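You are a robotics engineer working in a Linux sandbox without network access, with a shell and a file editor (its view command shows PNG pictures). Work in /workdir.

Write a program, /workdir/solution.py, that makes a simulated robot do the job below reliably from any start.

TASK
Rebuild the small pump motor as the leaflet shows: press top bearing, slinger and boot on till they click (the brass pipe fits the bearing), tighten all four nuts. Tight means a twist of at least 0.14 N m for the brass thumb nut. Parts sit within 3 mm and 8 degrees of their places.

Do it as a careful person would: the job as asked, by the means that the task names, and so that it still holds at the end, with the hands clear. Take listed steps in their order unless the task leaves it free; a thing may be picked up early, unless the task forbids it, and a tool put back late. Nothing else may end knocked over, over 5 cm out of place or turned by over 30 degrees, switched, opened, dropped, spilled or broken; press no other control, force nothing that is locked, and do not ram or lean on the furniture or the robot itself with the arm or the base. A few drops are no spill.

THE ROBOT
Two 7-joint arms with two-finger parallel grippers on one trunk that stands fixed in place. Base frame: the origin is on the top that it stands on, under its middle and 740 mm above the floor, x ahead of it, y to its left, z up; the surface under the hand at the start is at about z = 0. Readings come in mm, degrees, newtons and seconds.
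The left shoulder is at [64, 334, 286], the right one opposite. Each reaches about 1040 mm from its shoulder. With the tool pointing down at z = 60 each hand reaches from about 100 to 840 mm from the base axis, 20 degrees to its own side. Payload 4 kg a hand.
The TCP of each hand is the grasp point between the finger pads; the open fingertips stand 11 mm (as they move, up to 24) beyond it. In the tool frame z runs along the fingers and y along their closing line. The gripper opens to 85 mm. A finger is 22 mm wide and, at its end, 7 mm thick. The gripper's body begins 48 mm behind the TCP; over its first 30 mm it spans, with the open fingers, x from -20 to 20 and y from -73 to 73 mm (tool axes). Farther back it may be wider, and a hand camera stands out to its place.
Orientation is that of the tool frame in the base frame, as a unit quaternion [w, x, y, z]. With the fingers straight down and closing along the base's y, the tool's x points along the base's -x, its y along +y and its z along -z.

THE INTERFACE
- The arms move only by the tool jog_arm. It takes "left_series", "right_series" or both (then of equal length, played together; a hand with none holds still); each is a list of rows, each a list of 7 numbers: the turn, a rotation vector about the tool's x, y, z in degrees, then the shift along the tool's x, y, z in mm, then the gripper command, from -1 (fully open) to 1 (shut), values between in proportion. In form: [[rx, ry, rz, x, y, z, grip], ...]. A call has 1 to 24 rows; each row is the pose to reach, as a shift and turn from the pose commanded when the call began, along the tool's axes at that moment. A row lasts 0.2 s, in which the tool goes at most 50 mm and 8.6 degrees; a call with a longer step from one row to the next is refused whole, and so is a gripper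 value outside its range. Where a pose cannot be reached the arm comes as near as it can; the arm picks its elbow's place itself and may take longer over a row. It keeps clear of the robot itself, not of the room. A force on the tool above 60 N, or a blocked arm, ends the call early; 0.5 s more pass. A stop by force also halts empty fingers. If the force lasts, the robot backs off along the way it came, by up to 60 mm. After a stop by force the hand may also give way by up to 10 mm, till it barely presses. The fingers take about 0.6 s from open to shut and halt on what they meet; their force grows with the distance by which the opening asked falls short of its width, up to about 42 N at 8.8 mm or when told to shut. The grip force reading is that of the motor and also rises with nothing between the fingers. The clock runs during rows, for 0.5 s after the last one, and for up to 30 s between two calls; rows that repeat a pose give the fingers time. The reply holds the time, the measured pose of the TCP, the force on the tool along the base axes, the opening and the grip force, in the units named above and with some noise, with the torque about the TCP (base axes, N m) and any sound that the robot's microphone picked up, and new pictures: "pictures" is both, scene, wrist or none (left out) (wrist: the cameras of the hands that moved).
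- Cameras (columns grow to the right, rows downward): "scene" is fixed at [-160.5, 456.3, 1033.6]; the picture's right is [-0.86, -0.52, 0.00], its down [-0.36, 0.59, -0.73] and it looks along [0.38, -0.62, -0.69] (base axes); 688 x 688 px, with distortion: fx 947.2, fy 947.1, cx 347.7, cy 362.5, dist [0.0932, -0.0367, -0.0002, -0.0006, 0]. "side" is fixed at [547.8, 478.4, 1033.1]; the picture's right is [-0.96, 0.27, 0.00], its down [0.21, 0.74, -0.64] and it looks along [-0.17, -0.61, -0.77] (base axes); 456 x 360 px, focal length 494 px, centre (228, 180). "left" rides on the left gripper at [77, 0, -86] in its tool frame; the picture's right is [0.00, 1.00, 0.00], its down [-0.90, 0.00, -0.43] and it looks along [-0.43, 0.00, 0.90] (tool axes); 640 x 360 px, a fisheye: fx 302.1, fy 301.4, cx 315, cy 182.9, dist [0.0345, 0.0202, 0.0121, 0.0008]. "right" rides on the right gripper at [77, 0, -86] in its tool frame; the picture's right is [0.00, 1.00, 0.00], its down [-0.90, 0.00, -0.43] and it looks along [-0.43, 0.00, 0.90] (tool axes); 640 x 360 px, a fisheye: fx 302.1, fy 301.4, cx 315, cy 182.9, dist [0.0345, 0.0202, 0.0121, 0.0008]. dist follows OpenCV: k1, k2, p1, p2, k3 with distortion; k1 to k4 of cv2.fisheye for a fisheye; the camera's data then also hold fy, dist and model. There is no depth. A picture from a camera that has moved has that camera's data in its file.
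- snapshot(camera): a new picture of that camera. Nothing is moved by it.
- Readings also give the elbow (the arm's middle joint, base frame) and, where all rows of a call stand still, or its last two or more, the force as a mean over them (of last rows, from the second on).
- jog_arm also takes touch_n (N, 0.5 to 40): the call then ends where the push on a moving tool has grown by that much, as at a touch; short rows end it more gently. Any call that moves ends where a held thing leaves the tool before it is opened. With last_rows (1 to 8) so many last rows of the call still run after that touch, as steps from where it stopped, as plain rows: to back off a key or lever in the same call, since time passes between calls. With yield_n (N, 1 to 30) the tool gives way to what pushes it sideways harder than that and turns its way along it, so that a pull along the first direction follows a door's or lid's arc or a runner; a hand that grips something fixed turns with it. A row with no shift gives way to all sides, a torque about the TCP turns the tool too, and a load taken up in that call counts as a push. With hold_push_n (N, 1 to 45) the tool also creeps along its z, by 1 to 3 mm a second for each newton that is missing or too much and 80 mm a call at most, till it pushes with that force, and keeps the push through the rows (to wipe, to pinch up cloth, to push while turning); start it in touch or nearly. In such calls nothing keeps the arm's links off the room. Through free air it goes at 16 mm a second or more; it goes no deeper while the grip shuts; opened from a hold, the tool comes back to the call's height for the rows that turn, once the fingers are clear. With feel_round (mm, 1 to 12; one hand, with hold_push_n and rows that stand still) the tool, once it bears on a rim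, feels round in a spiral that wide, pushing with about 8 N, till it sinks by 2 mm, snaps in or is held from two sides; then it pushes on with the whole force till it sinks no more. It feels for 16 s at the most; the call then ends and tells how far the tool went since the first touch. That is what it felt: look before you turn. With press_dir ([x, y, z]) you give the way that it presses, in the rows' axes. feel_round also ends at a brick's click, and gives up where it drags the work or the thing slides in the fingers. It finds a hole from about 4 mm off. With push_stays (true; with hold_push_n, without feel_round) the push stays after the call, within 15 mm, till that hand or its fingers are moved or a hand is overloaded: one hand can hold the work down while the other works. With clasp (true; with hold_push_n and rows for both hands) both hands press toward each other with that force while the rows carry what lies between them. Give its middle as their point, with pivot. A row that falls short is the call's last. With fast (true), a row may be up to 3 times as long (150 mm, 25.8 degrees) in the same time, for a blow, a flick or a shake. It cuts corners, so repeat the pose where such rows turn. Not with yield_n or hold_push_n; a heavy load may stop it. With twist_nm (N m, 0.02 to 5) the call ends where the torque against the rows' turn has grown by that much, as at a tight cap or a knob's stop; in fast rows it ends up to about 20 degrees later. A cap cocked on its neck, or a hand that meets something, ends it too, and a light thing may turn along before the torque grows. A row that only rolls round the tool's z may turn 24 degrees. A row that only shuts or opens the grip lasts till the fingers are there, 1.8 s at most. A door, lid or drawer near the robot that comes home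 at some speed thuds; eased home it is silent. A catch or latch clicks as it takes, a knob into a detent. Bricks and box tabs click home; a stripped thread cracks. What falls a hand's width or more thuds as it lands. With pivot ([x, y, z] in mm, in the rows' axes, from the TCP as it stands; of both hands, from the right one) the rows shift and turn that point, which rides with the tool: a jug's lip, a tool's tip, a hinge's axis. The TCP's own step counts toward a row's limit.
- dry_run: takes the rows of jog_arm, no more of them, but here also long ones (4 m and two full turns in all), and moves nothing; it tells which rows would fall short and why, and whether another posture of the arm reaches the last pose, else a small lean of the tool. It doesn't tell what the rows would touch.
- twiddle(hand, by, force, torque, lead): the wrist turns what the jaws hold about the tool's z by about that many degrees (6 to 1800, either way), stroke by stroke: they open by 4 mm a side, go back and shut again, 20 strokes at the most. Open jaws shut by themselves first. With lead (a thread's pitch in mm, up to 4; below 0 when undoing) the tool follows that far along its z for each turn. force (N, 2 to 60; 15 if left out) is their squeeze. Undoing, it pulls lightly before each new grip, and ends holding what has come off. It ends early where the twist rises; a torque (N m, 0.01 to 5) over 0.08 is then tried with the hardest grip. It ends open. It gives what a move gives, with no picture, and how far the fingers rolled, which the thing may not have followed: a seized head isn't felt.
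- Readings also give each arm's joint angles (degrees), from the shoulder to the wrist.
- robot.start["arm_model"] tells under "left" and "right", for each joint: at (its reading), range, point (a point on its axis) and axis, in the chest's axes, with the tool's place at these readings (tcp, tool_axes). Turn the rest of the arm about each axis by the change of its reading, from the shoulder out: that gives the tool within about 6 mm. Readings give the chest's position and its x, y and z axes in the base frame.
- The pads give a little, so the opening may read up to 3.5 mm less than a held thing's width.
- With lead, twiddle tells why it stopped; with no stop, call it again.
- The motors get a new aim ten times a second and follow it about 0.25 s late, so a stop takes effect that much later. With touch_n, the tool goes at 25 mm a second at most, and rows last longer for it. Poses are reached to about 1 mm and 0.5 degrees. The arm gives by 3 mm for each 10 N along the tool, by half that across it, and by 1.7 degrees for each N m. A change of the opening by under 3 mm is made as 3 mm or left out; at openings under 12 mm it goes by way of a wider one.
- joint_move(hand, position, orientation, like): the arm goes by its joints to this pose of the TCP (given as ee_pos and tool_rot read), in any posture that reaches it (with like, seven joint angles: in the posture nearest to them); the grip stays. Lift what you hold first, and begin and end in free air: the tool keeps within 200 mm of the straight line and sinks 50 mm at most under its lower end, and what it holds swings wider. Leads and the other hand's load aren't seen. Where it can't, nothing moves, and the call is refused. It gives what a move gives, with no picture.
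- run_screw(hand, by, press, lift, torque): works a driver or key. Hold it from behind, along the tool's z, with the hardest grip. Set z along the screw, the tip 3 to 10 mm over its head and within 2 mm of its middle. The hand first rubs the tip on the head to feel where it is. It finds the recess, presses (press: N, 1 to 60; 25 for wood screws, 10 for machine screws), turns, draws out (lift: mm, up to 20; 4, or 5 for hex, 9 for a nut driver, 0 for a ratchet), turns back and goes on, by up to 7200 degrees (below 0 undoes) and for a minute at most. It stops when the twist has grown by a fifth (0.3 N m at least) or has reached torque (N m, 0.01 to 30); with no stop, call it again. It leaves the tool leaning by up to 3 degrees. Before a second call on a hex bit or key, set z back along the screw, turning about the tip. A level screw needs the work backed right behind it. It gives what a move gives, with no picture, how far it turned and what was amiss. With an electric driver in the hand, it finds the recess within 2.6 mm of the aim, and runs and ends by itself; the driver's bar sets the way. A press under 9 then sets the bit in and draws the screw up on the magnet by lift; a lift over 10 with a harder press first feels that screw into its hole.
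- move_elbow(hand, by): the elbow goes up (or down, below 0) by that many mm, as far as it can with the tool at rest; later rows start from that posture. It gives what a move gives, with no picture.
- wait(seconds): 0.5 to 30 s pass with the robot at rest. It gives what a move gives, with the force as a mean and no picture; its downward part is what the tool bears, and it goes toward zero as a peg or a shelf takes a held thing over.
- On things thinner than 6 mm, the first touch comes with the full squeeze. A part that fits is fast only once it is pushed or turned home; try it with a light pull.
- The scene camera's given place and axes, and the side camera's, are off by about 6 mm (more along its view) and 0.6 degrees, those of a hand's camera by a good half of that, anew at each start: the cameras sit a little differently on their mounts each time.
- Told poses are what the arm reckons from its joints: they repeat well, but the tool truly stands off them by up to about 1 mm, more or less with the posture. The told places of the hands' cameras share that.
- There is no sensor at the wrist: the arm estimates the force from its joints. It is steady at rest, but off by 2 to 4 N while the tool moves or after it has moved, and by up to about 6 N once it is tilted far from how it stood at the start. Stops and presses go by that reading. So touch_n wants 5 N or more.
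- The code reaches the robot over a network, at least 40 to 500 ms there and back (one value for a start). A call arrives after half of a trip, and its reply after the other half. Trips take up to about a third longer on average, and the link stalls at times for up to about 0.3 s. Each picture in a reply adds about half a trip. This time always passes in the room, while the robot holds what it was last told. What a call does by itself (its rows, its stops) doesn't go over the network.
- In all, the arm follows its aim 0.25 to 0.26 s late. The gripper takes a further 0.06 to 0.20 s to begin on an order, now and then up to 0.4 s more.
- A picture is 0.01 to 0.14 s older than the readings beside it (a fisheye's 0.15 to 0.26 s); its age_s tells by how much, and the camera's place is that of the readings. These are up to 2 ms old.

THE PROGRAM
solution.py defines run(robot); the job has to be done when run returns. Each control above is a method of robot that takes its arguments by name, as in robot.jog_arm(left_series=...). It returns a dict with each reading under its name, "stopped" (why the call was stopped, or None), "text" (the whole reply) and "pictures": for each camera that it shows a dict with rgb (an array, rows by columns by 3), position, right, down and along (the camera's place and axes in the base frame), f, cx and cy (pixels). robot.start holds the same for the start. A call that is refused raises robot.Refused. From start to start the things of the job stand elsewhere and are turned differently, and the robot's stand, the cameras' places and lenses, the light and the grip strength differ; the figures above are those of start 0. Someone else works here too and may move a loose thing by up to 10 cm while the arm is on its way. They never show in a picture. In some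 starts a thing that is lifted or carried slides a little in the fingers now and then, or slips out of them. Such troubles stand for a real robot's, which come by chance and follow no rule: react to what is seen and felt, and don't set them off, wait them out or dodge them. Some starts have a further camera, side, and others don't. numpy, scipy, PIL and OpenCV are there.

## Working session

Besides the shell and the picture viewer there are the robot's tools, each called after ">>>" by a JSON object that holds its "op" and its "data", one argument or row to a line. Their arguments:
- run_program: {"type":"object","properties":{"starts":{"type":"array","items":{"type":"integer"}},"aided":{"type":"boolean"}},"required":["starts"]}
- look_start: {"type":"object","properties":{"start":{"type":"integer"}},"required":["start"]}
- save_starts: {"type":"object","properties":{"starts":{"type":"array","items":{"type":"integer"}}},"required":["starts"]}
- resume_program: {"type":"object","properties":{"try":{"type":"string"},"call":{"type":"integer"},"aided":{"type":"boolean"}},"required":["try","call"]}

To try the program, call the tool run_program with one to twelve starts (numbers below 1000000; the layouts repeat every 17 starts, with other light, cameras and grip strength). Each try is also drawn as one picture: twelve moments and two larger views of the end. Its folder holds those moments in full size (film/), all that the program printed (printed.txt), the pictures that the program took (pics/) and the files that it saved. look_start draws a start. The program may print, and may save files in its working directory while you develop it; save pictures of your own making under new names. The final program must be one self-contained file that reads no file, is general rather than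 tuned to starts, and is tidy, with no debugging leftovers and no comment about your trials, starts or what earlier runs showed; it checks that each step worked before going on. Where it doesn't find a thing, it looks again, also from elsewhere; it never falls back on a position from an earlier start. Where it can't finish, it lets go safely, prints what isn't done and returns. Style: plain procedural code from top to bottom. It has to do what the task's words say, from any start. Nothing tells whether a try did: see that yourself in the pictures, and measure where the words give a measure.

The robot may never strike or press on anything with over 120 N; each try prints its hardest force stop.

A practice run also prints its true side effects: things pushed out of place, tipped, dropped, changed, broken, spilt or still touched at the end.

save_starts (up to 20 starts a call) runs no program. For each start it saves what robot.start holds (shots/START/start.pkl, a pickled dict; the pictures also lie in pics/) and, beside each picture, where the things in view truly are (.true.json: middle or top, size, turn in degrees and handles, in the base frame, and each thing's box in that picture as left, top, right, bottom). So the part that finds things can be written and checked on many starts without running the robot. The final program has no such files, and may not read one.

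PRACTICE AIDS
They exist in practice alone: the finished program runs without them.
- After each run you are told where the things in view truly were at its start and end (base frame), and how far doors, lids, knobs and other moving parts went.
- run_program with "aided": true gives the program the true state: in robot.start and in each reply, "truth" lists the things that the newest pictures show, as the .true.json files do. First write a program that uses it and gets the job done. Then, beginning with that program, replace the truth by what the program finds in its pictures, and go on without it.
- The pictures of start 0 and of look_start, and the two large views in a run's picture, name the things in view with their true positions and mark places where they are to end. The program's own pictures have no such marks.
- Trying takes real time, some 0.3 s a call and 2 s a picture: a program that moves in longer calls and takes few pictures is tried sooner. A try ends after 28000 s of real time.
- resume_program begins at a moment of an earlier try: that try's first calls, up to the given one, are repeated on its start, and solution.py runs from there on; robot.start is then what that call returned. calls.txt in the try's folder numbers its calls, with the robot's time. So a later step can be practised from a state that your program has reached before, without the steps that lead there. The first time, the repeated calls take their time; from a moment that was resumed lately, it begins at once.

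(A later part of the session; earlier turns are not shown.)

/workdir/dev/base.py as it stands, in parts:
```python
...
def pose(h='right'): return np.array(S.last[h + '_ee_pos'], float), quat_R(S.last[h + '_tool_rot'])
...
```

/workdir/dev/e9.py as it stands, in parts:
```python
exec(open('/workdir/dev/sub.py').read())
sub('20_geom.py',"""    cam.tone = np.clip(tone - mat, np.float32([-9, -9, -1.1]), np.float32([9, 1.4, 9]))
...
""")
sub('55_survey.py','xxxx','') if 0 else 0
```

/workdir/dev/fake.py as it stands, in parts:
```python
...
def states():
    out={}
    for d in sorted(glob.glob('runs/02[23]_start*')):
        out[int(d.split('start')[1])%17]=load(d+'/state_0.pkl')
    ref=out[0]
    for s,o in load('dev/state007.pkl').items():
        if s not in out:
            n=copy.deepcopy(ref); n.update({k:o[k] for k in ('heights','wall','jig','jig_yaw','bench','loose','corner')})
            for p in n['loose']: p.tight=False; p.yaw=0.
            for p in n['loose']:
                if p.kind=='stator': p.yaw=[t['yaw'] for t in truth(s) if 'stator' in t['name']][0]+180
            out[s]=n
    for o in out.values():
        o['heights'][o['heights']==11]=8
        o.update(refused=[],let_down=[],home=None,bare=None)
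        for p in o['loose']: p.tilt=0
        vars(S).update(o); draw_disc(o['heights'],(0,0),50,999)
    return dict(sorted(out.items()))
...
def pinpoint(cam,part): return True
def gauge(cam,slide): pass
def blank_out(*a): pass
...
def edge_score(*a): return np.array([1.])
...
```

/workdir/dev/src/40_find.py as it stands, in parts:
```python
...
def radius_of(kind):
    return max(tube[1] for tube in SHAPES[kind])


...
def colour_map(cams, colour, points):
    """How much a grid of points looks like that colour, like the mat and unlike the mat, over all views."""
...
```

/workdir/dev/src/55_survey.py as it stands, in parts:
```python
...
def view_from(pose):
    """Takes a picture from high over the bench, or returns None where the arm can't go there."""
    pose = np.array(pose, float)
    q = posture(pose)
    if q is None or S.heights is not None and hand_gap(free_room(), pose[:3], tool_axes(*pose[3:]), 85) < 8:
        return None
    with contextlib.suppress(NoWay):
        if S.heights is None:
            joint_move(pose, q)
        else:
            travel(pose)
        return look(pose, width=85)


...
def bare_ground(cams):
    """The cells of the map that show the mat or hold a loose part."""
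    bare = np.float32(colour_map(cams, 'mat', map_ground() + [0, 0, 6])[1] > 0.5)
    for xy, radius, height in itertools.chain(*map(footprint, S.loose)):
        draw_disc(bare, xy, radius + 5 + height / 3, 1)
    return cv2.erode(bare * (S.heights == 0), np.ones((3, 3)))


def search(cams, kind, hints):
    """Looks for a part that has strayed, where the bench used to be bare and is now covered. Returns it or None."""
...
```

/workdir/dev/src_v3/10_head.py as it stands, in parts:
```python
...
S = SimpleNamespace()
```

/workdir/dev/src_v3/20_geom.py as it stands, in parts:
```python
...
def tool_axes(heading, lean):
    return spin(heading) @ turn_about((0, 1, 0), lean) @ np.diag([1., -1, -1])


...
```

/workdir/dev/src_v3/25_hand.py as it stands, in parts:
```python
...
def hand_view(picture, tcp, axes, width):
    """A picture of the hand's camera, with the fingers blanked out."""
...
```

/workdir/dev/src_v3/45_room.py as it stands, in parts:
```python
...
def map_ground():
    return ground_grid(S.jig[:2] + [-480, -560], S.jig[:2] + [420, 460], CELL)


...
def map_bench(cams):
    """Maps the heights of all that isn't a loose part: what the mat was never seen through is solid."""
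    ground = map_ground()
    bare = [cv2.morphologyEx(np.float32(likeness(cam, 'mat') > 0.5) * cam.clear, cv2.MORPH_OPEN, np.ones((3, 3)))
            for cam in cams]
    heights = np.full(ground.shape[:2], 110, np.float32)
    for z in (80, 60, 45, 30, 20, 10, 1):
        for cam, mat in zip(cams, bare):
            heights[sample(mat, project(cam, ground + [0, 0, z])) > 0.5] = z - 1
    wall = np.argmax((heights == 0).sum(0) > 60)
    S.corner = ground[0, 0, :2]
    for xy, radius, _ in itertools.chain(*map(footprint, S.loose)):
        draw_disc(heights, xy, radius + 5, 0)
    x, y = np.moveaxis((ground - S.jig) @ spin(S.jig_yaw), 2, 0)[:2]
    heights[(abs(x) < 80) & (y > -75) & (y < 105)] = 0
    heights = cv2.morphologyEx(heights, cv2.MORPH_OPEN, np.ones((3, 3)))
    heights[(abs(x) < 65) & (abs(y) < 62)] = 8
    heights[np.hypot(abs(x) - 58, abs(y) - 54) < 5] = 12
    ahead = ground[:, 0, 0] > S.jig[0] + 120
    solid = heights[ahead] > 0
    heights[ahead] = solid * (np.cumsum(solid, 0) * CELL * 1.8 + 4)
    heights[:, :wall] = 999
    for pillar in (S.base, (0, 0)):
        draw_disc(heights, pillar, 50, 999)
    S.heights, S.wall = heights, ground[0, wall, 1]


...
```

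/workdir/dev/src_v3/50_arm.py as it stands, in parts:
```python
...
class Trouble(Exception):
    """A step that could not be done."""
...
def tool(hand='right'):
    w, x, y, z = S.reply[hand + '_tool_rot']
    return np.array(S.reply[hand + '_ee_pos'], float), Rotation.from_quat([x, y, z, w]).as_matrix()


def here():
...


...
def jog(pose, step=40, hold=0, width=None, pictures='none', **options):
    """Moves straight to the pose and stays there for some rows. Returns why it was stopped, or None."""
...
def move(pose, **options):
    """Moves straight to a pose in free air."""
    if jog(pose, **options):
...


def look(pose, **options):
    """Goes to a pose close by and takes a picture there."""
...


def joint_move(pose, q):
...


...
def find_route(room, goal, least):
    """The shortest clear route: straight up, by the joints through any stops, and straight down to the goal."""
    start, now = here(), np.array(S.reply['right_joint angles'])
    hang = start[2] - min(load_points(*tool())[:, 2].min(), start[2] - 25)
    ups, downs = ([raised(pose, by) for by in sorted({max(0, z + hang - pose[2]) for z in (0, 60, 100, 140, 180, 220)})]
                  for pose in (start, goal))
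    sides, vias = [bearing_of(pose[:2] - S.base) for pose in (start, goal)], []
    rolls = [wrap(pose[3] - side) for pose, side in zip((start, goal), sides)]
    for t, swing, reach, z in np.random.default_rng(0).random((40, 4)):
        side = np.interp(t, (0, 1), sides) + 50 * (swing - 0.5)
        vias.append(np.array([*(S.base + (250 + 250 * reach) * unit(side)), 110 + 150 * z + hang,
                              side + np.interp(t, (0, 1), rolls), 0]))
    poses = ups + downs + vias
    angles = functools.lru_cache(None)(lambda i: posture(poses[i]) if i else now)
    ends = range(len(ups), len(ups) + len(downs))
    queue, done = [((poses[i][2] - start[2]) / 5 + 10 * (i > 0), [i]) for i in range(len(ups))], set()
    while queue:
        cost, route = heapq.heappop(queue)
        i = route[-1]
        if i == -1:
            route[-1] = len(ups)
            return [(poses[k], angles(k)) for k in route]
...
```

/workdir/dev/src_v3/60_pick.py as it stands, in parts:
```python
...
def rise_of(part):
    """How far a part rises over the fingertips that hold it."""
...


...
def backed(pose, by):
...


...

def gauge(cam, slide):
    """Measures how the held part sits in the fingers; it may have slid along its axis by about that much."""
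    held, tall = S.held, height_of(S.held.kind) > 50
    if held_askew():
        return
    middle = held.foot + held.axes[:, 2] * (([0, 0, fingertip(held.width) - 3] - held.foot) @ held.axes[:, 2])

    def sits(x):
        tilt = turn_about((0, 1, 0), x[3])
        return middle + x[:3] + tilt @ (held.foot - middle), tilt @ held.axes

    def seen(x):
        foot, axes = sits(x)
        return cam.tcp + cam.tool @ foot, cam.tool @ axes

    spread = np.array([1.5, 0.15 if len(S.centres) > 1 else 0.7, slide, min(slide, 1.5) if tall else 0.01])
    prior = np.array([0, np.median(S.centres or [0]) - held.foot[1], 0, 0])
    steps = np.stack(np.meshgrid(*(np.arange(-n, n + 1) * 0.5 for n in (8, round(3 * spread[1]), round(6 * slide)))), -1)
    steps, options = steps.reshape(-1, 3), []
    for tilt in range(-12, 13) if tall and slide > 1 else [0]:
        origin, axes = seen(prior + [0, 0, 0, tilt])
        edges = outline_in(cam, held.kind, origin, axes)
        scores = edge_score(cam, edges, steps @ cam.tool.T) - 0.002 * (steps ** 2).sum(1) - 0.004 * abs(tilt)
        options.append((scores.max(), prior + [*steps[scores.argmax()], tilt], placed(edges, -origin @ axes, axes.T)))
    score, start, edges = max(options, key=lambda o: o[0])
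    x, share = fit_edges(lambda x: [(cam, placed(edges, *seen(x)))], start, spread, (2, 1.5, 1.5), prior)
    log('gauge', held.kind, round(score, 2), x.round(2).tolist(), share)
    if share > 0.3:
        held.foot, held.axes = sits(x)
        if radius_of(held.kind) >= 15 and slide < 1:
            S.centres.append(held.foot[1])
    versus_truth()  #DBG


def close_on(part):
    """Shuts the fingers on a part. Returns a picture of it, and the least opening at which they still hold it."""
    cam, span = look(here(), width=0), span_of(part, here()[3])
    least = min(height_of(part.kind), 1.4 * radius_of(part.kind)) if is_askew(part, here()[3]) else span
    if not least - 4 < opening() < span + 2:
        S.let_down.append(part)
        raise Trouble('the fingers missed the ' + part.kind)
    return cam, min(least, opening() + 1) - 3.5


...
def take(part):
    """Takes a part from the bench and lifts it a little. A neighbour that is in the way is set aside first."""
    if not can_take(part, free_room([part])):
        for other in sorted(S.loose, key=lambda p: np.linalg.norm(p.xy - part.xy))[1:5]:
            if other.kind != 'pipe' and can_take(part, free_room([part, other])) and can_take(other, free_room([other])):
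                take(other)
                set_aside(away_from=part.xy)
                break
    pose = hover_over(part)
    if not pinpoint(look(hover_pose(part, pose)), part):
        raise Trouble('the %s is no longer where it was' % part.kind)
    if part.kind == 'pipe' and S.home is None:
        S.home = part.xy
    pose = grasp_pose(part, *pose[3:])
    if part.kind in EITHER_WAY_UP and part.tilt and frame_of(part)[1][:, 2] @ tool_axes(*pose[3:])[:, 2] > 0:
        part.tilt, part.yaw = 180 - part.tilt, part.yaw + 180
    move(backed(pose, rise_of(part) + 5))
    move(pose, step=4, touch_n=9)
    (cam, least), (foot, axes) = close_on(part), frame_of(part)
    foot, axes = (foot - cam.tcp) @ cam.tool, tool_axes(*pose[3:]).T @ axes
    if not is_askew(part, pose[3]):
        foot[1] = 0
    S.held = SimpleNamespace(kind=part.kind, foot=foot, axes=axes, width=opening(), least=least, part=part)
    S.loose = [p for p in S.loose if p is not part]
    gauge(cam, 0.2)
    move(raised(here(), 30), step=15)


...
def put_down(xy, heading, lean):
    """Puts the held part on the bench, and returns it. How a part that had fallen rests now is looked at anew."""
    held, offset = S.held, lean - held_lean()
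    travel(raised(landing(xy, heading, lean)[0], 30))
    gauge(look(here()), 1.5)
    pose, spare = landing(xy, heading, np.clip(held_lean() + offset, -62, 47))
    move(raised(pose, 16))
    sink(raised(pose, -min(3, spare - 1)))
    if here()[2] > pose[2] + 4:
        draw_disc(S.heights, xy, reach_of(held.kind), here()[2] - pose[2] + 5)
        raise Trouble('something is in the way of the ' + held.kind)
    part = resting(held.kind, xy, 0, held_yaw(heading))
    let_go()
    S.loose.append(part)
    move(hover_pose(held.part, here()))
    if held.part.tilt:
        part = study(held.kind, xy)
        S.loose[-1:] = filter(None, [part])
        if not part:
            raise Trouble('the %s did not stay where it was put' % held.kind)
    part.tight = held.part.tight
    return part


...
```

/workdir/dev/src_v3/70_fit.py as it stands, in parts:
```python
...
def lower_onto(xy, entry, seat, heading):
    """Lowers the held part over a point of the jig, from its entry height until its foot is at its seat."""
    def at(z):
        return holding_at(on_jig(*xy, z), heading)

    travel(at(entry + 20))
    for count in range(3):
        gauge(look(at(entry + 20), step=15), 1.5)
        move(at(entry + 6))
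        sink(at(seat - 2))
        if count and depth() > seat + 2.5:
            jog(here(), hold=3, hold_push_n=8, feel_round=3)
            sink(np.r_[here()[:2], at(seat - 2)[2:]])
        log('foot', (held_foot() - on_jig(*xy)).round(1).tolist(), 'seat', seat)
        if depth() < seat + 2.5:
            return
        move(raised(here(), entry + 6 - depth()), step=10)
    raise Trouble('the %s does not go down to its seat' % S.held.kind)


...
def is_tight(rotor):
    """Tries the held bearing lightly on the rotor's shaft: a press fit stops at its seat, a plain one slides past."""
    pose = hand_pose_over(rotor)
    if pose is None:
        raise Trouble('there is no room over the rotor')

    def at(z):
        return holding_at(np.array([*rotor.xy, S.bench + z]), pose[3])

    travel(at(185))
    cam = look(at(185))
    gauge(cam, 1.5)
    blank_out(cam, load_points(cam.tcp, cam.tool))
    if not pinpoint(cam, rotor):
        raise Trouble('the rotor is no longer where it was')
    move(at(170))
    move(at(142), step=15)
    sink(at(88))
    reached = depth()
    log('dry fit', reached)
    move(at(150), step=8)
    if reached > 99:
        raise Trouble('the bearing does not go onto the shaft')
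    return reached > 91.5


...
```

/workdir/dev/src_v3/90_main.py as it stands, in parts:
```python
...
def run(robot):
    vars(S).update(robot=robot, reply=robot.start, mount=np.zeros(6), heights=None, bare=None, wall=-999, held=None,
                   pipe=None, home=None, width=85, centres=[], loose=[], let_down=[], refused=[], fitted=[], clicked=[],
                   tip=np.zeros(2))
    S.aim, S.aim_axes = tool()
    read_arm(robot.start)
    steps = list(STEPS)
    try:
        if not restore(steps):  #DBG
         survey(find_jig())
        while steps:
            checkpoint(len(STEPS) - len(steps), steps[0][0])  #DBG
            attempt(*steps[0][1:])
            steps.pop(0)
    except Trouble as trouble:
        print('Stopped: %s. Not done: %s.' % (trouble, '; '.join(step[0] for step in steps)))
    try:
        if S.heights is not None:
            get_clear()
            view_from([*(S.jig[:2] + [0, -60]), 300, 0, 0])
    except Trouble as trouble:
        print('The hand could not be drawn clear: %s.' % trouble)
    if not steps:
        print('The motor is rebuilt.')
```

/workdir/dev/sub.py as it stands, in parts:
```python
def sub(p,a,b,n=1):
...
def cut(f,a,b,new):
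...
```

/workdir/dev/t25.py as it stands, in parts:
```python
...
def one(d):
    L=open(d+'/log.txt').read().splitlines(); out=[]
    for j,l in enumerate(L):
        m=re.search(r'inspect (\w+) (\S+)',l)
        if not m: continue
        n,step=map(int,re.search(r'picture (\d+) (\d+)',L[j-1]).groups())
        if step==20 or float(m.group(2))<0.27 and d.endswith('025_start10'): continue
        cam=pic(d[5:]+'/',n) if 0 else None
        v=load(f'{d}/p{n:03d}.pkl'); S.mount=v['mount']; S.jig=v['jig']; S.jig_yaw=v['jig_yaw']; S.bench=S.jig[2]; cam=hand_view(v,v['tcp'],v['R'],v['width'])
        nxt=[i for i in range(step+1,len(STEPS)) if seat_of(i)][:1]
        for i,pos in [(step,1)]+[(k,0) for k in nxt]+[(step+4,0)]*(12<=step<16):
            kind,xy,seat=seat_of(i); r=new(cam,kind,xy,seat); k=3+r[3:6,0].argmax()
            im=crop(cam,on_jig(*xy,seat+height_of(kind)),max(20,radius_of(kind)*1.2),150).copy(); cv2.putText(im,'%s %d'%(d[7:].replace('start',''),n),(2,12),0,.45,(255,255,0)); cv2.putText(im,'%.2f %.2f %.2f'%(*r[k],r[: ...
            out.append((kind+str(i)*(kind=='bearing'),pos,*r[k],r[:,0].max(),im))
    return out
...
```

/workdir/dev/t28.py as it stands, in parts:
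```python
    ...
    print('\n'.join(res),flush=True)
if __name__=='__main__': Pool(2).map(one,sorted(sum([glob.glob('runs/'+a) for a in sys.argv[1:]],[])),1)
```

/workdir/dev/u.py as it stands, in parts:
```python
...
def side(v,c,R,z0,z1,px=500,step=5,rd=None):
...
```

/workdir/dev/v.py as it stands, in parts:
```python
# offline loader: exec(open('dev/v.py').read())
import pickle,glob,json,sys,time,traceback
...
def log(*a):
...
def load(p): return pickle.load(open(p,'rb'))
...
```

View /workdir/v/a.png

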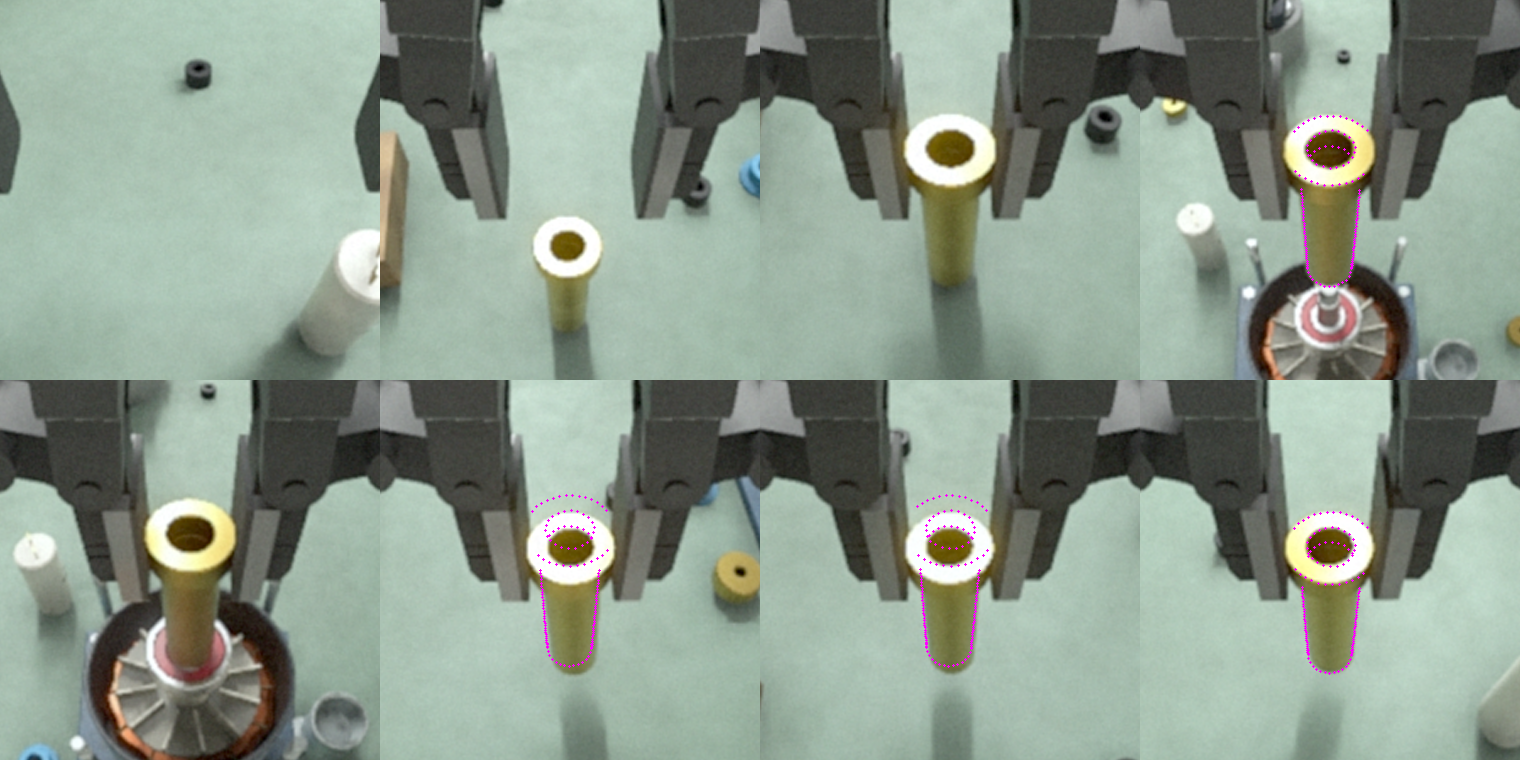

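```bash
cd /workdir && grep -h -A1 "gauge" runs/02[4-8]*/log.txt | grep -v '^--' | python3 -c "
import sys,re
L=sys.stdin.read().splitlines()
for a,b in zip(L,L[1:]):
    m=re.search(r'gauge (\w+) (\S+) (\[.*\]) (\S+)',a)
    if m and 'truly' in b:
        x=eval(m.group(3)); t=[float(v) for v in re.search(r'by \[(.*?)\]',b).group(1).split()]
        if abs(x[0])>1.9 or abs(x[2])>2 or abs(t[0])>1.6 or abs(t[2])>2.2: print(m.group(1),m.group(2),x,m.group(4)[:4],'| rest',t,b.split(']')[-1])
" | sort
```

```text
bearing 0.59 [-0.28, 0.29, 0.07, 0.0] 0.56 | rest [1.7, -0.4, -1.5]  tilt 0 told tilt 0.2
bearing 0.61 [-2.09, -0.38, 1.06, -0.0] 0.6 | rest [1.1, -0.2, -2.1]  tilt 0 told tilt 0.2
bearing 0.64 [-2.1, 0.48, 1.34, 0.0] 0.77 | rest [1.4, -1.4, -1.7]  tilt 0 told tilt 0.2
bearing 0.66 [-2.95, -0.15, 1.68, -0.0] 0.68 | rest [0.1, -0.7, 0.8]  tilt 3 told tilt 0.2
bearing 0.66 [0.15, 0.54, 0.05, -0.0] 0.63 | rest [-1.7, -0.4, -0.0]  tilt 1 told tilt 0.2
bearing 0.67 [-1.21, 0.2, 2.08, -0.0] 0.63 | rest [0.6, -0.6, -1.2]  tilt 0 told tilt 0.2
bearing 0.68 [-0.49, 0.07, 0.2, -0.0] 0.61 | rest [1.9, -1.1, -0.5]  tilt 0 told tilt 0.2
bearing 0.68 [-0.63, 0.04, 3.45, 0.0] 0.51 | rest [1.3, 0.0, -1.2]  tilt 3 told tilt 0.1
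bearing 0.69 [-0.86, 0.01, 1.78, -0.0] 0.74 | rest [1.8, -1.5, -1.4]  tilt 0 told tilt 0.2
bearing 0.7 [-1.45, -0.04, 2.23, 0.0] 0.59 | rest [1.5, 0.2, -2.4]  tilt 1 told tilt 0.3
bearing 0.71 [-0.82, -0.07, 1.04, 0.0] 0.73 | rest [2.1, -0.6, -2.1]  tilt 0 told tilt 0.2
bearing 0.72 [-0.76, 0.14, 0.3, -0.0] 0.77 | rest [1.7, -0.5, -1.3]  tilt 0 told tilt 0.3
bearing 0.72 [-1.05, 0.11, 0.49, -0.0] 0.76 | rest [1.7, 0.5, -0.2]  tilt 0 told tilt 0.4
bearing 0.73 [-0.48, -0.46, -0.02, -0.0] 0.84 | rest [1.8, -0.3, -0.5]  tilt 1 told tilt 0.2
bearing 0.76 [-0.86, -0.11, 1.08, -0.0] 0.72 | rest [1.7, 0.9, -1.4]  tilt 0 told tilt 0.1
bell 0.29 [0.15, -0.28, 3.84, 0.0] 0.31 | rest [-1.6, 0.2, 1.1]  tilt 0 told tilt 0.2
bell 0.4 [0.55, 0.33, -0.08, -0.0] 0.55 | rest [-1.7, 0.0, 0.2]  tilt 0 told tilt 0.1
bell 0.42 [-1.14, -0.02, 1.06, 0.0] 0.46 | rest [1.8, -0.9, -1.1]  tilt 0 told tilt 0.2
bell 0.42 [0.42, 0.1, -0.01, -0.0] 0.5 | rest [-1.7, 0.4, 0.0]  tilt 0 told tilt 0.1
capacitor 0.29 [-0.28, -0.63, 0.0, -0.03] 0.6 | rest [2.1, 0.6, -0.5]  tilt 0 told tilt 0.0
capacitor 0.29 [-0.73, 0.48, -0.01, 0.0] 0.39 | rest [1.8, -0.5, -0.9]  tilt 0 told tilt 0.2
capacitor 0.41 [-0.66, 0.45, -0.19, 0.12] 0.4 | rest [2.4, -0.3, -1.9]  tilt 0 told tilt 0.2
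capacitor 0.42 [-0.62, 0.29, -0.05, 0.07] 0.57 | rest [2.6, -0.1, -1.7]  tilt 0 told tilt 0.2
capacitor 0.48 [0.6, 0.22, -1.27, 0.47] 0.74 | rest [1.7, -0.7, 0.1]  tilt 0 told tilt 0.5
capacitor 0.49 [-0.46, -0.18, -0.21, -0.06] 0.81 | rest [1.9, -0.2, -0.6]  tilt 0 told tilt 0.2
capacitor 0.5 [-1.23, -0.23, -0.16, 0.16] 0.63 | rest [2.2, -1.0, -0.4]  tilt 0 told tilt 0.2
capacitor 0.56 [-0.55, 0.48, -0.11, 0.06] 0.76 | rest [2.2, -0.2, -1.2]  tilt 0 told tilt 0.2
capacitor 0.58 [0.44, 0.13, -0.8, -0.27] 0.82 | rest [2.4, -0.5, -0.5]  tilt 0 told tilt 0.3
fan 0.46 [-2.04, -0.07, 1.53, -0.0] 0.73 | rest [2.3, -0.1, -1.4]  tilt 0 told tilt 0.1
fan 0.46 [0.62, -0.12, -0.85, 0.0] 0.5 | rest [-2.1, -0.3, 0.3]  tilt 0 told tilt 0.4
fan 0.48 [-1.26, 0.04, 1.4, 0.0] 0.63 | rest [2.0, -0.4, -1.7]  tilt 0 told tilt 0.1
nut 0.63 [0.58, -0.13, -0.0, -0.0] 0.48 | rest [-2.0, 0.3, -0.5]  tilt 0 told tilt 0.1
nut 0.65 [2.51, 0.15, 1.96, -0.0] 0.74 | rest [-2.8, -1.0, 2.2]  tilt 3 told tilt 0.0
nut 0.67 [0.02, -0.09, -0.61, -0.0] 0.82 | rest [-2.8, -1.3, 2.7]  tilt 3 told tilt 0.0
rotor 0.6 [-0.54, -0.12, 0.71, 0.25] 0.72 | rest [1.8, 0.9, -0.4]  tilt 0 told tilt 0.1
sleeve 0.55 [-0.92, 0.03, 0.54, 0.0] 0.8 | rest [2.3, -0.9, -2.5]  tilt 1 told tilt 0.3
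sleeve 0.64 [-1.55, 0.63, -0.01, -0.0] 0.46 | rest [2.0, -0.0, -0.2]  tilt 0 told tilt 0.1
sleeve 0.65 [-1.94, -0.01, -0.29, -0.0] 0.52 | rest [0.7, -0.7, 0.6]  tilt 0 told tilt 0.3
sleeve 0.67 [-0.56, 0.08, 1.03, 0.0] 0.8 | rest [2.0, -0.1, -1.6]  tilt 0 told tilt 0.1
sleeve 0.81 [-0.78, -0.07, 0.39, -0.0] 0.74 | rest [2.0, 0.4, -1.1]  tilt 0 told tilt 0.2
sleeve 0.82 [-0.66, 0.07, 0.23, -0.0] 0.56 | rest [1.8, 0.0, -0.2]  tilt 0 told tilt 0.2
sleeve 0.83 [-0.49, -0.09, 0.71, -0.0] 0.89 | rest [1.8, -0.4, -1.3]  tilt 0 told tilt 0.1
spacer 0.24 [-1.06, 0.68, -0.01, 0.0] 0.31 | rest [1.8, -0.9, 0.0]  tilt 0 told tilt 0.2
spacer 0.48 [-0.75, 0.34, -0.0, -0.0] 0.58 | rest [2.1, -0.3, -0.9]  tilt 1 told tilt 0.2
spacer 0.54 [-1.31, -0.06, -0.35, -0.0] 0.47 | rest [1.9, -0.7, 0.7]  tilt 0 told tilt 0.2
spacer 0.57 [-1.27, -0.02, -0.64, -0.0] 0.54 | rest [2.1, -0.8, -0.4]  tilt 0 told tilt 0.2
spacer 0.63 [-0.78, 0.05, 0.01, 0.0] 0.64 | rest [2.1, 0.6, -0.7]  tilt 1 told tilt 0.1
spacer 0.67 [-0.47, -0.39, -0.0, 0.0] 0.53 | rest [1.8, 0.9, 0.0]  tilt 0 told tilt 0.1
spacer 0.68 [-0.37, 0.56, 0.0, -0.0] 0.7 | rest [1.7, -0.6, -0.1]  tilt 0 told tilt 0.1
spacer 0.72 [-0.29, 0.01, 1.17, 0.0] 0.59 | rest [2.1, -0.4, -2.2]  tilt 0 told tilt 0.2
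spacer 0.72 [-0.44, -0.17, 0.01, 0.0] 0.75 | rest [1.9, 0.7, -1.2]  tilt 0 told tilt 0.1
spacer 0.73 [0.03, 0.04, 0.3, 0.0] 0.71 | rest [2.1, 0.3, -1.6]  tilt 0 told tilt 0.1
spacer 0.75 [-0.7, 0.09, 0.01, -0.0] 0.54 | rest [1.7, 0.5, -0.3]  tilt 0 told tilt 0.1
spacer 0.76 [-0.24, 0.58, 0.01, -0.0] 0.69 | rest [1.7, 0.1, -0.5]  tilt 0 told tilt 0.2
spacer 0.77 [-0.49, -0.12, 0.73, -0.0] 0.65 | rest [2.4, 0.4, -2.3]  tilt 0 told tilt 0.2
spacer 0.79 [-0.35, -0.0, 0.47, -0.0] 0.58 | rest [2.0, 0.1, -0.9]  tilt 0 told tilt 0.0
spring 0.38 [0.49, 1.02, 2.05, 0.0] 0.3 | rest [0.6, -0.0, 0.3]  tilt 0 told tilt 0.1
spring 0.4 [-0.68, 0.63, 0.73, -0.0] 0.57 | rest [-1.7, 1.1, -2.1]  tilt 0 told tilt 0.2
spring 0.43 [1.73, 0.29, 0.06, 0.0] 0.35 | rest [-1.8, -0.9, -0.1]  tilt 0 told tilt 0.2
spring 0.44 [2.08, 0.64, 0.05, 0.0] 0.48 | rest [-2.4, -0.2, -0.0]  tilt 1 told tilt 0.0
spring 0.44 [3.33, -0.51, 0.06, 0.0] 0.48 | rest [-2.1, 1.1, -0.4]  tilt 0 told tilt 0.1
spring 0.45 [-0.57, -0.29, -0.06, -0.0] 0.53 | rest [1.7, 0.1, -0.0]  tilt 0 told tilt 0.1
spring 0.49 [-0.29, 0.31, -0.05, -0.0] 0.52 | rest [1.8, -1.0, 0.1]  tilt 0 told tilt 0.2
spring 0.51 [-0.54, -0.16, -0.02, -0.0] 0.63 | rest [1.7, 0.9, 0.1]  tilt 0 told tilt 0.1
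spring 0.52 [0.01, 0.01, -0.17, -0.0] 0.57 | rest [2.3, 0.1, 0.3]  tilt 0 told tilt 0.2
spring 0.55 [-0.01, -0.2, -0.0, 0.0] 0.55 | rest [1.8, 0.2, -0.0]  tilt 0 told tilt 0.2
spring 0.57 [1.3, 0.13, -0.17, -0.0] 0.78 | rest [-1.4, 0.8, 2.6]  tilt 0 told tilt 0.1
spring 0.58 [0.07, -0.22, -0.02, -0.0] 0.52 | rest [2.7, 0.5, 0.1]  tilt 0 told tilt 0.2
spring 0.64 [-0.6, -0.38, 0.95, 0.0] 0.67 | rest [2.1, -0.8, -1.0]  tilt 1 told tilt 0.1
spring 0.7 [-0.44, -0.22, 0.01, 0.0] 0.65 | rest [2.1, 0.4, -0.1]  tilt 0 told tilt 0.1
stator 0.28 [2.39, -0.14, 3.22, -0.1] 0.31 | rest [-0.6, -0.2, -0.5]  tilt 1 told tilt 0.1
stator 0.31 [0.46, 0.36, -0.17, -0.06] 0.4 | rest [-2.5, 0.4, 0.2]  tilt 0 told tilt 0.3
stator 0.32 [-2.51, 0.13, 1.91, -0.94] 0.33 | rest [2.2, 0.0, -2.2]  tilt 0 told tilt 0.8
stator 0.32 [2.58, -0.01, -0.2, -1.7] 0.34 | rest [-2.4, -0.4, 1.1]  tilt 0 told tilt 1.8
stator 0.36 [1.55, 0.03, -0.43, 0.14] 0.49 | rest [-2.0, -0.2, 0.0]  tilt 0 told tilt 0.3
stator 0.36 [1.94, -0.1, -0.24, 0.15] 0.49 | rest [-1.5, -0.9, 0.0]  tilt 0 told tilt 0.3
stator 0.41 [0.31, -0.04, 5.79, -0.1] 0.56 | rest [0.1, -0.4, -0.4]  tilt 0 told tilt 0.4
stator 0.41 [1.32, 0.81, -0.07, -0.15] 0.54 | rest [-2.1, -0.6, 0.1]  tilt 0 told tilt 0.2
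stator 0.41 [1.93, -0.22, 4.22, -0.21] 0.48 | rest [-1.2, 0.0, -0.2]  tilt 1 told tilt 0.2
stator 0.5 [-1.47, -0.12, 0.88, 0.9] 0.48 | rest [1.8, -0.3, -1.0]  tilt 0 told tilt 0.8
```

```bash
cd /workdir && cat > dev/t31.py <<'E'
exec(open('dev/v.py').read())
import re,copy,inspect as _i
from multiprocessing import Pool
QUIET=True
def versus_truth(): pass
src=open('dev/src/60_pick.py').read(); src=src[src.index('def gauge'):src.index('def close_on')]
new=src.replace('def gauge','def gauge2').replace("spread = np.array([1.5, 0.15 if len(S.centres) > 1 else 0.7, slide, min(slide, 1.5) if tall else 0.01])","spread = np.array([SX, 0.15 if len(S.centres) > 1 else 0.7, SZ, 1.5 if tall else 0.01])").replace("round(6 * slide)","round(6 * SZ)").replace("0.002 * (steps ** 2).sum(1)","0.0045 * ((steps / spread[:3]) ** 2).sum(1)")
exec(new)
def one(d):
    global SX,SZ
    L=open(d+'/log.txt').read().splitlines(); out=[]; last=None
    for a,b in zip(L,L[1:]):
        m=re.search(r'picture (\d+) (\d+)',a)
        if not m or 'gauge' not in b: continue
        v=load(f'{d}/p{int(m.group(1)):03d}.pkl')
        if not v['held'] or v['held'].part.tilt if v['held'] and hasattr(v['held'].part,'tilt') else not v['held']: continue
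        S.mount=v['mount']; S.centres=list(load(f'{d}/state_{m.group(2)}.pkl')['centres']); cam=hand_view(v,v['tcp'],v['R'],v['width']); h=v['held']
        ts=[t for t in v['truth'] or [] if h.kind in t['name'] and np.linalg.norm(t['centre']-(cam.tcp+cam.tool@(h.foot+h.axes[:,2]*t['size'][2]/2)))<15]
        if not ts: continue
        t=ts[0]; res=[]
        for f,SX,SZ in ((None,0,0),(gauge,0,0),(gauge2,1.1,2.5),(gauge2,0.8,2.5),(gauge2,0.6,2)):
            S.held=g=copy.deepcopy(h)
            if f: f(cam,1.5)
            res.append((t['centre']-(cam.tcp+cam.tool@(g.foot+g.axes[:,2]*t['size'][2]/2)))@cam.tool)
        out.append((d,h.kind,np.array(res)))
    return out
if __name__=='__main__':
    R=sum(Pool(2).map(one,sorted(glob.glob('runs/02[4-8]_start*')),1),[]); pickle.dump(R,open('/tmp/g.pkl','wb'))
    A=np.array([r[2] for r in R]); slid=np.linalg.norm(A[:,0][:,[0,2]],axis=1)>3.2
    for name,sel in (('all',~slid),('slid',slid)):
        print(name,sel.sum()); print(np.sqrt((A[sel]**2).mean(0))); print('mean',A[sel].mean(0)[:,0]); print('max',abs(A[sel]).max(0).T)
    for r,s in zip(R,slid):
        if s: print(r[0][5:],r[1],r[2][:,[0,2]].round(1).tolist())
E
export OMP_NUM_THREADS=1; timeout 570 python3 dev/t31.py
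```

```text
multiprocessing.pool.RemoteTraceback: 
"""
Traceback (most recent call last):
  File "/workdir/dev/t31.py", line 16, in one
    if not v['held'] or v['held'].part.tilt if v['held'] and hasattr(v['held'].part,'tilt') else not v['held']: continue
                                                                     ^^^^^^^^^^^^^^
AttributeError: 'types.SimpleNamespace' object has no attribute 'part'
"""

The above exception was the direct cause of the following exception:

Traceback (most recent call last):
  File "/workdir/dev/t31.py", line 28, in <module>
    R=sum(Pool(2).map(one,sorted(glob.glob('runs/02[4-8]_start*')),1),[]); pickle.dump(R,open('/tmp/g.pkl','wb'))
          ~~~~~~~~~~~^^^^^^^^^^^^^^^^^^^^^^^^^^^^^^^^^^^^^^^^^^^^^^^^
AttributeError: 'types.SimpleNamespace' object has no attribute 'part'
```

```bash
cd /workdir && python3 - <<'E'
s=open('dev/t31.py').read()
s=s.replace("        if not v['held'] or v['held'].part.tilt if v['held'] and hasattr(v['held'].part,'tilt') else not v['held']: continue","        if not v['held'] or getattr(getattr(v['held'],'part',0),'tilt',0): continue")
open('dev/t31.py','w').write(s)
E
export OMP_NUM_THREADS=1; timeout 570 python3 dev/t31.py
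```

```text
all 436
[[0.88 0.66 0.48]
 [0.97 0.65 0.8 ]
 [0.96 0.65 0.96]
 [0.91 0.65 0.92]
 [0.88 0.65 0.85]]
mean [0.2  0.42 0.39 0.33 0.29]
max [[2.82 2.56 2.78 2.42 2.49]
 [1.77 1.67 1.67 1.67 1.68]
 [2.45 2.64 3.58 3.37 3.08]]
slid 7
[[1.78 0.74 3.87]
 [1.67 0.74 1.39]
 [1.37 0.73 1.16]
 [1.31 0.73 1.19]
 [1.3  0.73 1.32]]
mean [-0.66 -1.1  -0.85 -0.84 -0.82]
max [[2.89 2.82 2.92 2.87 2.84]
 [1.43 1.34 1.35 1.35 1.35]
 [5.41 2.66 2.79 2.73 2.68]]
024_start0 stator [[0.7, 4.0], [-1.2, -0.2], [-1.2, -0.4], [-1.1, -0.5], [-0.3, -0.5]]
024_start3 nut [[-0.3, 4.2], [-2.8, 2.2], [-1.5, 0.6], [-1.1, 0.1], [-0.9, -0.1]]
024_start3 nut [[-2.8, 2.0], [-2.8, 2.7], [-2.9, 2.8], [-2.9, 2.7], [-2.8, 2.7]]
025_start15 bearing [[-2.9, 2.4], [0.1, 0.7], [0.0, 0.8], [-0.4, 1.3], [-1.0, 2.0]]
025_start15 stator [[1.7, 2.7], [0.3, -0.3], [0.4, -0.3], [0.4, -0.4], [0.4, -0.4]]
025_start6 bell [[-1.5, 4.9], [-1.5, 0.8], [-0.9, 0.0], [-0.9, 0.1], [-1.3, 0.4]]
027_start14 stator [[0.4, 5.4], [0.1, -0.4], [0.2, -0.5], [0.2, -0.5], [0.2, -0.5]]
```

```bash
cd /workdir && cat > /tmp/ed2.py <<'E'
exec(open('dev/sub.py').read())
f='60_pick.py'
sub(f,'''def gauge(cam, slide):
    """Measures how the held part sits in the fingers; it may have slid along its axis by about that much."""''','''def gauge(cam, carried=True):
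    """Measures how the held part sits in the fingers; one that was carried may have slid down and tipped in them."""''')
cut(f,"    spread = np.array([1.5, 0.15","        origin, axes = seen(prior",'''    across, down, tip = (0.75, 2.2, 1.5) if carried else (1.5, 0.2, 0.2)
    spread = np.array([across, 0.15 if len(S.centres) > 1 else 0.7, down, tip if tall else 0.01])
    prior = np.array([0, np.median(S.centres or [0]) - held.foot[1], 0, 0])
    steps = np.stack(np.meshgrid(*(np.arange(-n, n + 1) * 0.5 for n in (8, round(3 * spread[1]), round(6 * down)))), -1)
    steps, options = steps.reshape(-1, 3), []
    for tilt in range(-12, 13) if tall and carried else [0]:
''')
sub(f,"        scores = edge_score(cam, edges, steps @ cam.tool.T) - 0.002 * (steps ** 2).sum(1) - 0.004 * abs(tilt)\n",
 "        scores = edge_score(cam, edges, steps @ cam.tool.T) - 0.004 * (((steps / spread[:3]) ** 2).sum(1) + abs(tilt))\n")
sub(f,"if radius_of(held.kind) >= 15 and slide < 1:","if radius_of(held.kind) >= 15 and not carried:")
sub(f,"gauge(cam, 0.2)","gauge(cam, carried=False)")
sub(f,"gauge(look(here()), 1.5)","gauge(look(here()))")
sub('70_fit.py',"gauge(look(at(entry + 20), step=15), 1.5)","gauge(look(at(entry + 20), step=15))")
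sub('70_fit.py',"gauge(cam, 1.5)","gauge(cam)")
sub(f,"    if here()[2] > pose[2] + 4:\n","    if here()[2] > pose[2] + 7:\n")
sub(f,'''    move(backed(pose, rise_of(part) + 5))
    move(pose, step=4, touch_n=9)
    (cam, least)''','''    reach_round(part, pose)
    (cam, least)''')
sub(f,'''def close_on(part):''','''def reach_round(part, pose):
    """Lowers the open fingers round a part. Where one of them lands on it, they try a little to either side."""
    across, middle = tool_axes(*pose[3:])[:, 1], np.median(S.centres or [0]) / 2
    for shift in (0, math.copysign(1.2, middle), -math.copysign(1.2, middle)):
        goal = pose - np.r_[across * (middle + shift), 0, 0]
        move(backed(goal, rise_of(part) + 5))
        if not jog(goal, step=4, touch_n=9):
            return
    S.let_down.append(part)
    raise Trouble('the fingers do not go round the ' + part.kind)


def close_on(part):''')
sub('55_survey.py','''    bare = np.float32(colour_map(cams, 'mat', map_ground() + [0, 0, 6])[1] > 0.5)
''','''    ground = map_ground()
    bare = np.float32(colour_map(cams, 'mat', ground + [0, 0, 6])[1] > 0.5) * (ground[..., 0] < S.jig[0] + 190)
''')
f='50_arm.py'
sub(f,"np.random.default_rng(0).random((40, 4))","np.random.default_rng(least).random((40, 4))")
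sub(f,"    poses = ups + downs + vias\n","    poses = ups + downs + vias + S.trail[-8:]\n")
sub(f,'''straight up, by the joints through any stops, and straight down to the goal."""''','''straight up, by the joints through any stops, and straight down to the goal.

    The stops are picked from poses scattered along the way and from those by which the hand has come.
    """''')
sub(f,'''        try:
            joint_move(pose, q)
        except Refusal:''','''        try:
            joint_move(pose, q)
            S.trail.append(pose)
        except Refusal:''')
sub('90_main.py',"refused=[], fitted=[], clicked=[],\n                   tip=np.zeros(2))","refused=[], trail=[], fitted=[],\n                   clicked=[], tip=np.zeros(2))")
E
python3 /tmp/ed2.py; sed -i 's/def gauge(cam,slide): pass/def gauge(cam,carried=True): pass/; s/o.update(refused=\[\],/o.update(trail=[],refused=[],/' dev/fake.py; cat dev/fake2.py; cat dev/build.py
```

```text
# righting feasibility on the fake robot
exec(open('dev/fake.py').read().split("if __name__")[0])
_let=let_go; LAST=[None]
def let_go():
    tcp,axes=tool(); a=axes@S.held.axes[:,2]; tilt=math.degrees(math.acos(np.clip(a[2],-1,1)))
    LAST[0]=(0 if tilt<35 else 90 if tilt<135 else 180,bearing_of(a)); EV.append('[%d%s]'%(tilt,' askew'*bool(held_askew()))); _let()
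def study(kind,xy): return resting(kind,xy,*LAST[0])
CASES=[('spacer',90),('sleeve',90),('nut',90),('nut',180),('boot',90),('boot',180),('capacitor',90),('rotor',90),('pipe',90),('fan',180),('stator',90),('slinger',180)]
for s,st in states().items():
    if sys.argv[1:] and str(s) not in sys.argv[1:]: continue
    rng=np.random.default_rng(s); good=[]
    for kind,tilt in CASES:
        vars(S).clear(); vars(S).update(copy.deepcopy(st)); EV.clear(); STEP[0]=''
        done=[x[2] for x in STEPS if x[1] is fit]; done=done[:done.index(kind if kind!='pipe' else 'bell')]; S.fitted=done
        for k in done:
            for p in S.loose:
                if p.kind==k: S.loose=[q for q in S.loose if q is not p]; break
        p=[q for q in S.loose if q.kind==kind][0]; room=free_room([p]); home=p.xy.copy()
        for i in range(200):
            p.tilt=tilt; p.yaw=rng.random()*360; p.xy=home+(S.jig[:2]-home)*rng.random()+rng.normal(size=2)*25; f,a=frame_of(p)
            if gap(room,rim_points(kind)@a.T+f,0)>0 and np.abs(p.xy-S.jig[:2]).max()>65: break
        rel=(p.xy-S.jig[:2]).round(); yaw=round(p.yaw)
        if os.environ.get('K') and os.environ['K']!=kind+str(tilt): continue
        pose=np.array([*(S.jig[:2]+[-130,30]),300,0,0]); S.robot=F=Fake(posture(pose)); S.reply=F.reply(); S.aim,S.aim_axes=tool(); t0=time.time(); ok='OK'
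        try: standing(kind)
        except Trouble as e: ok='FAIL %s'%e
        n=sum(e[0]=='[' for e in EV)
        if ok=='OK' and not F.short and n<4 and time.time()-t0<60: good.append(n)
        else: print(s,kind,tilt,rel,yaw,ok,'cpu %.0f'%(time.time()-t0),' '.join(e for e in EV if e[0]=='['),F.short[:1] or '',flush=True)
    print(s,'good',good,flush=True)
#!/usr/bin/env python3
# build.py [final] | [resume RUNFOLDER STEP]
import sys,glob,re,base64,zlib,ast
final='final' in sys.argv
src=''.join(open(f).read() for f in sorted(glob.glob('/workdir/dev/src/*.py')) if not(final and 'dbg' in f))
if final:
    src=''.join(l for l in src.splitlines(True) if not l.rstrip().endswith('#DBG') and not l.strip().startswith('log('))
else:
    state='None'
    if 'resume' in sys.argv:
        d,step=sys.argv[2:4]
        state=repr(base64.b64encode(zlib.compress(open(f'{d}/state_{step}.pkl','rb').read())).decode())
        n=re.findall(r'=== step %s after call (\d+)'%step,open(d+'/log.txt').read())[-1]
        print('resume',d,'call',n); src+=f'\nFIRST={step!r}\nCALLS[0]={n}\n'
    last=[a[5:] for a in sys.argv if a.startswith('last=')]
    src+=f'\nSTATE={state}\nLAST={last[0] if last else 99}\n'
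if not final: src+='''
_run = run
def run(robot):
    try: _run(robot)
    except Done: pass
'''
if final: src=src.replace('\n         survey(find_jig())','\n        survey(find_jig())')
ast.parse(src); open('/workdir/solution.py','w').write(src); print(len(src.splitlines()),'lines')
```

```bash
cd /workdir && grep -h -E "INJECT|LANDED|GIVEN" runs/026*/log.txt runs/028*/log.txt | cut -d']' -f2- | cut -c1-120; grep -E "slipped" runs/*/printed.txt runs/*/log.txt 2>/dev/null | grep -v "Trouble:" | cut -c1-140
```

```text
 INJECT bearing at [-119.  113.] z 210 fitted 1
 LANDED bearing [-103.  111.    5.] tilt 0 yaw 96.0 [0.0, 9.0]
 INJECT rotor at [-121. -138.] z 295 fitted 3
 LANDED rotor [ -24. -145.   18.] tilt 90 yaw 131.0 [-6.0, 43.0]
 GIVEN UP rotor
 INJECT rotor at [ -34. -148.] z 291 fitted 3
 INJECT sleeve at [-93.  76.] z 227 fitted 5
 INJECT pipe at [  9. -12.] z 287 fitted 7
 INJECT bell at [-13. -56.] z 224 fitted 7
 LANDED bell [ -42. -133.   16.] tilt 180 yaw 22.0 [0.0, 32.0]
 GIVEN UP bell
 INJECT bearing at [  -2. -151.] z 194 fitted 1
 LANDED bearing [  -1. -137.    5.] tilt 0 yaw -118.0 [0.0, 9.0]
 INJECT pipe at [ -64. -142.] z 273 fitted 7
 INJECT nut at [  9. -99.] z 216 fitted 13
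 INJECT nut at [-39. -31.] z 230 fitted 14
 LANDED nut [-34. -36. 131.] tilt 0 yaw 12.0 [125.0, 138.0]
 GIVEN UP nut
 GIVEN UP nut
 INJECT slinger at [-10.   6.] z 222 fitted 16
 INJECT rotor at [  43. -155.] z 294 fitted 3
 LANDED rotor [  5. -91.  21.] tilt 86 yaw 25.0 [-9.0, 52.0]
 GIVEN UP rotor
runs/012_start9/printed.txt:    raise Trouble('the %s slipped out of the fingers' % kind)
runs/024_start0/log.txt:[122 275/376] TROUBLE the stator slipped out of the fingers
runs/024_start0/log.txt:[146 339/464] TROUBLE the stator slipped out of the fingers
runs/024_start0/log.txt:[169 402/549] TROUBLE the stator slipped out of the fingers
runs/024_start0/log.txt:[193 465/638] TROUBLE the stator slipped out of the fingers
runs/024_start0/log.txt:[298 713/977] TROUBLE the sleeve slipped out of the fingers
runs/024_start0/log.txt:[336 799/1106] TROUBLE the bearing slipped out of the fingers
runs/024_start0/log.txt:[362 860/1189] TROUBLE the bearing slipped out of the fingers
runs/024_start3/log.txt:[209 396/655] TROUBLE the pipe slipped out of the fingers
runs/025_start13/log.txt:[62 126/254] TROUBLE the bearing slipped out of the fingers
runs/025_start14/log.txt:[46 121/228] TROUBLE the rotor slipped out of the fingers
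runs/025_start14/log.txt:[257 574/1024] TROUBLE the pipe slipped out of the fingers
runs/025_start6/log.txt:[266 525/1089] TROUBLE the spacer slipped out of the fingers
runs/026_start24/log.txt:[331 652/1077] TROUBLE the rotor slipped out of the fingers
runs/026_start33/log.txt:[193 381/638] TROUBLE the nut slipped out of the fingers
runs/027_start6/log.txt:[50 114/202] TROUBLE the spring slipped out of the fingers
runs/027_start6/log.txt:[125 283/494] TROUBLE the bearing slipped out of the fingers
runs/028_start13/log.txt:[53 106/181] TROUBLE the bearing slipped out of the fingers 
runs/028_start13/log.txt:[121 310/460] TROUBLE the stator slipped out of the fingers 
```

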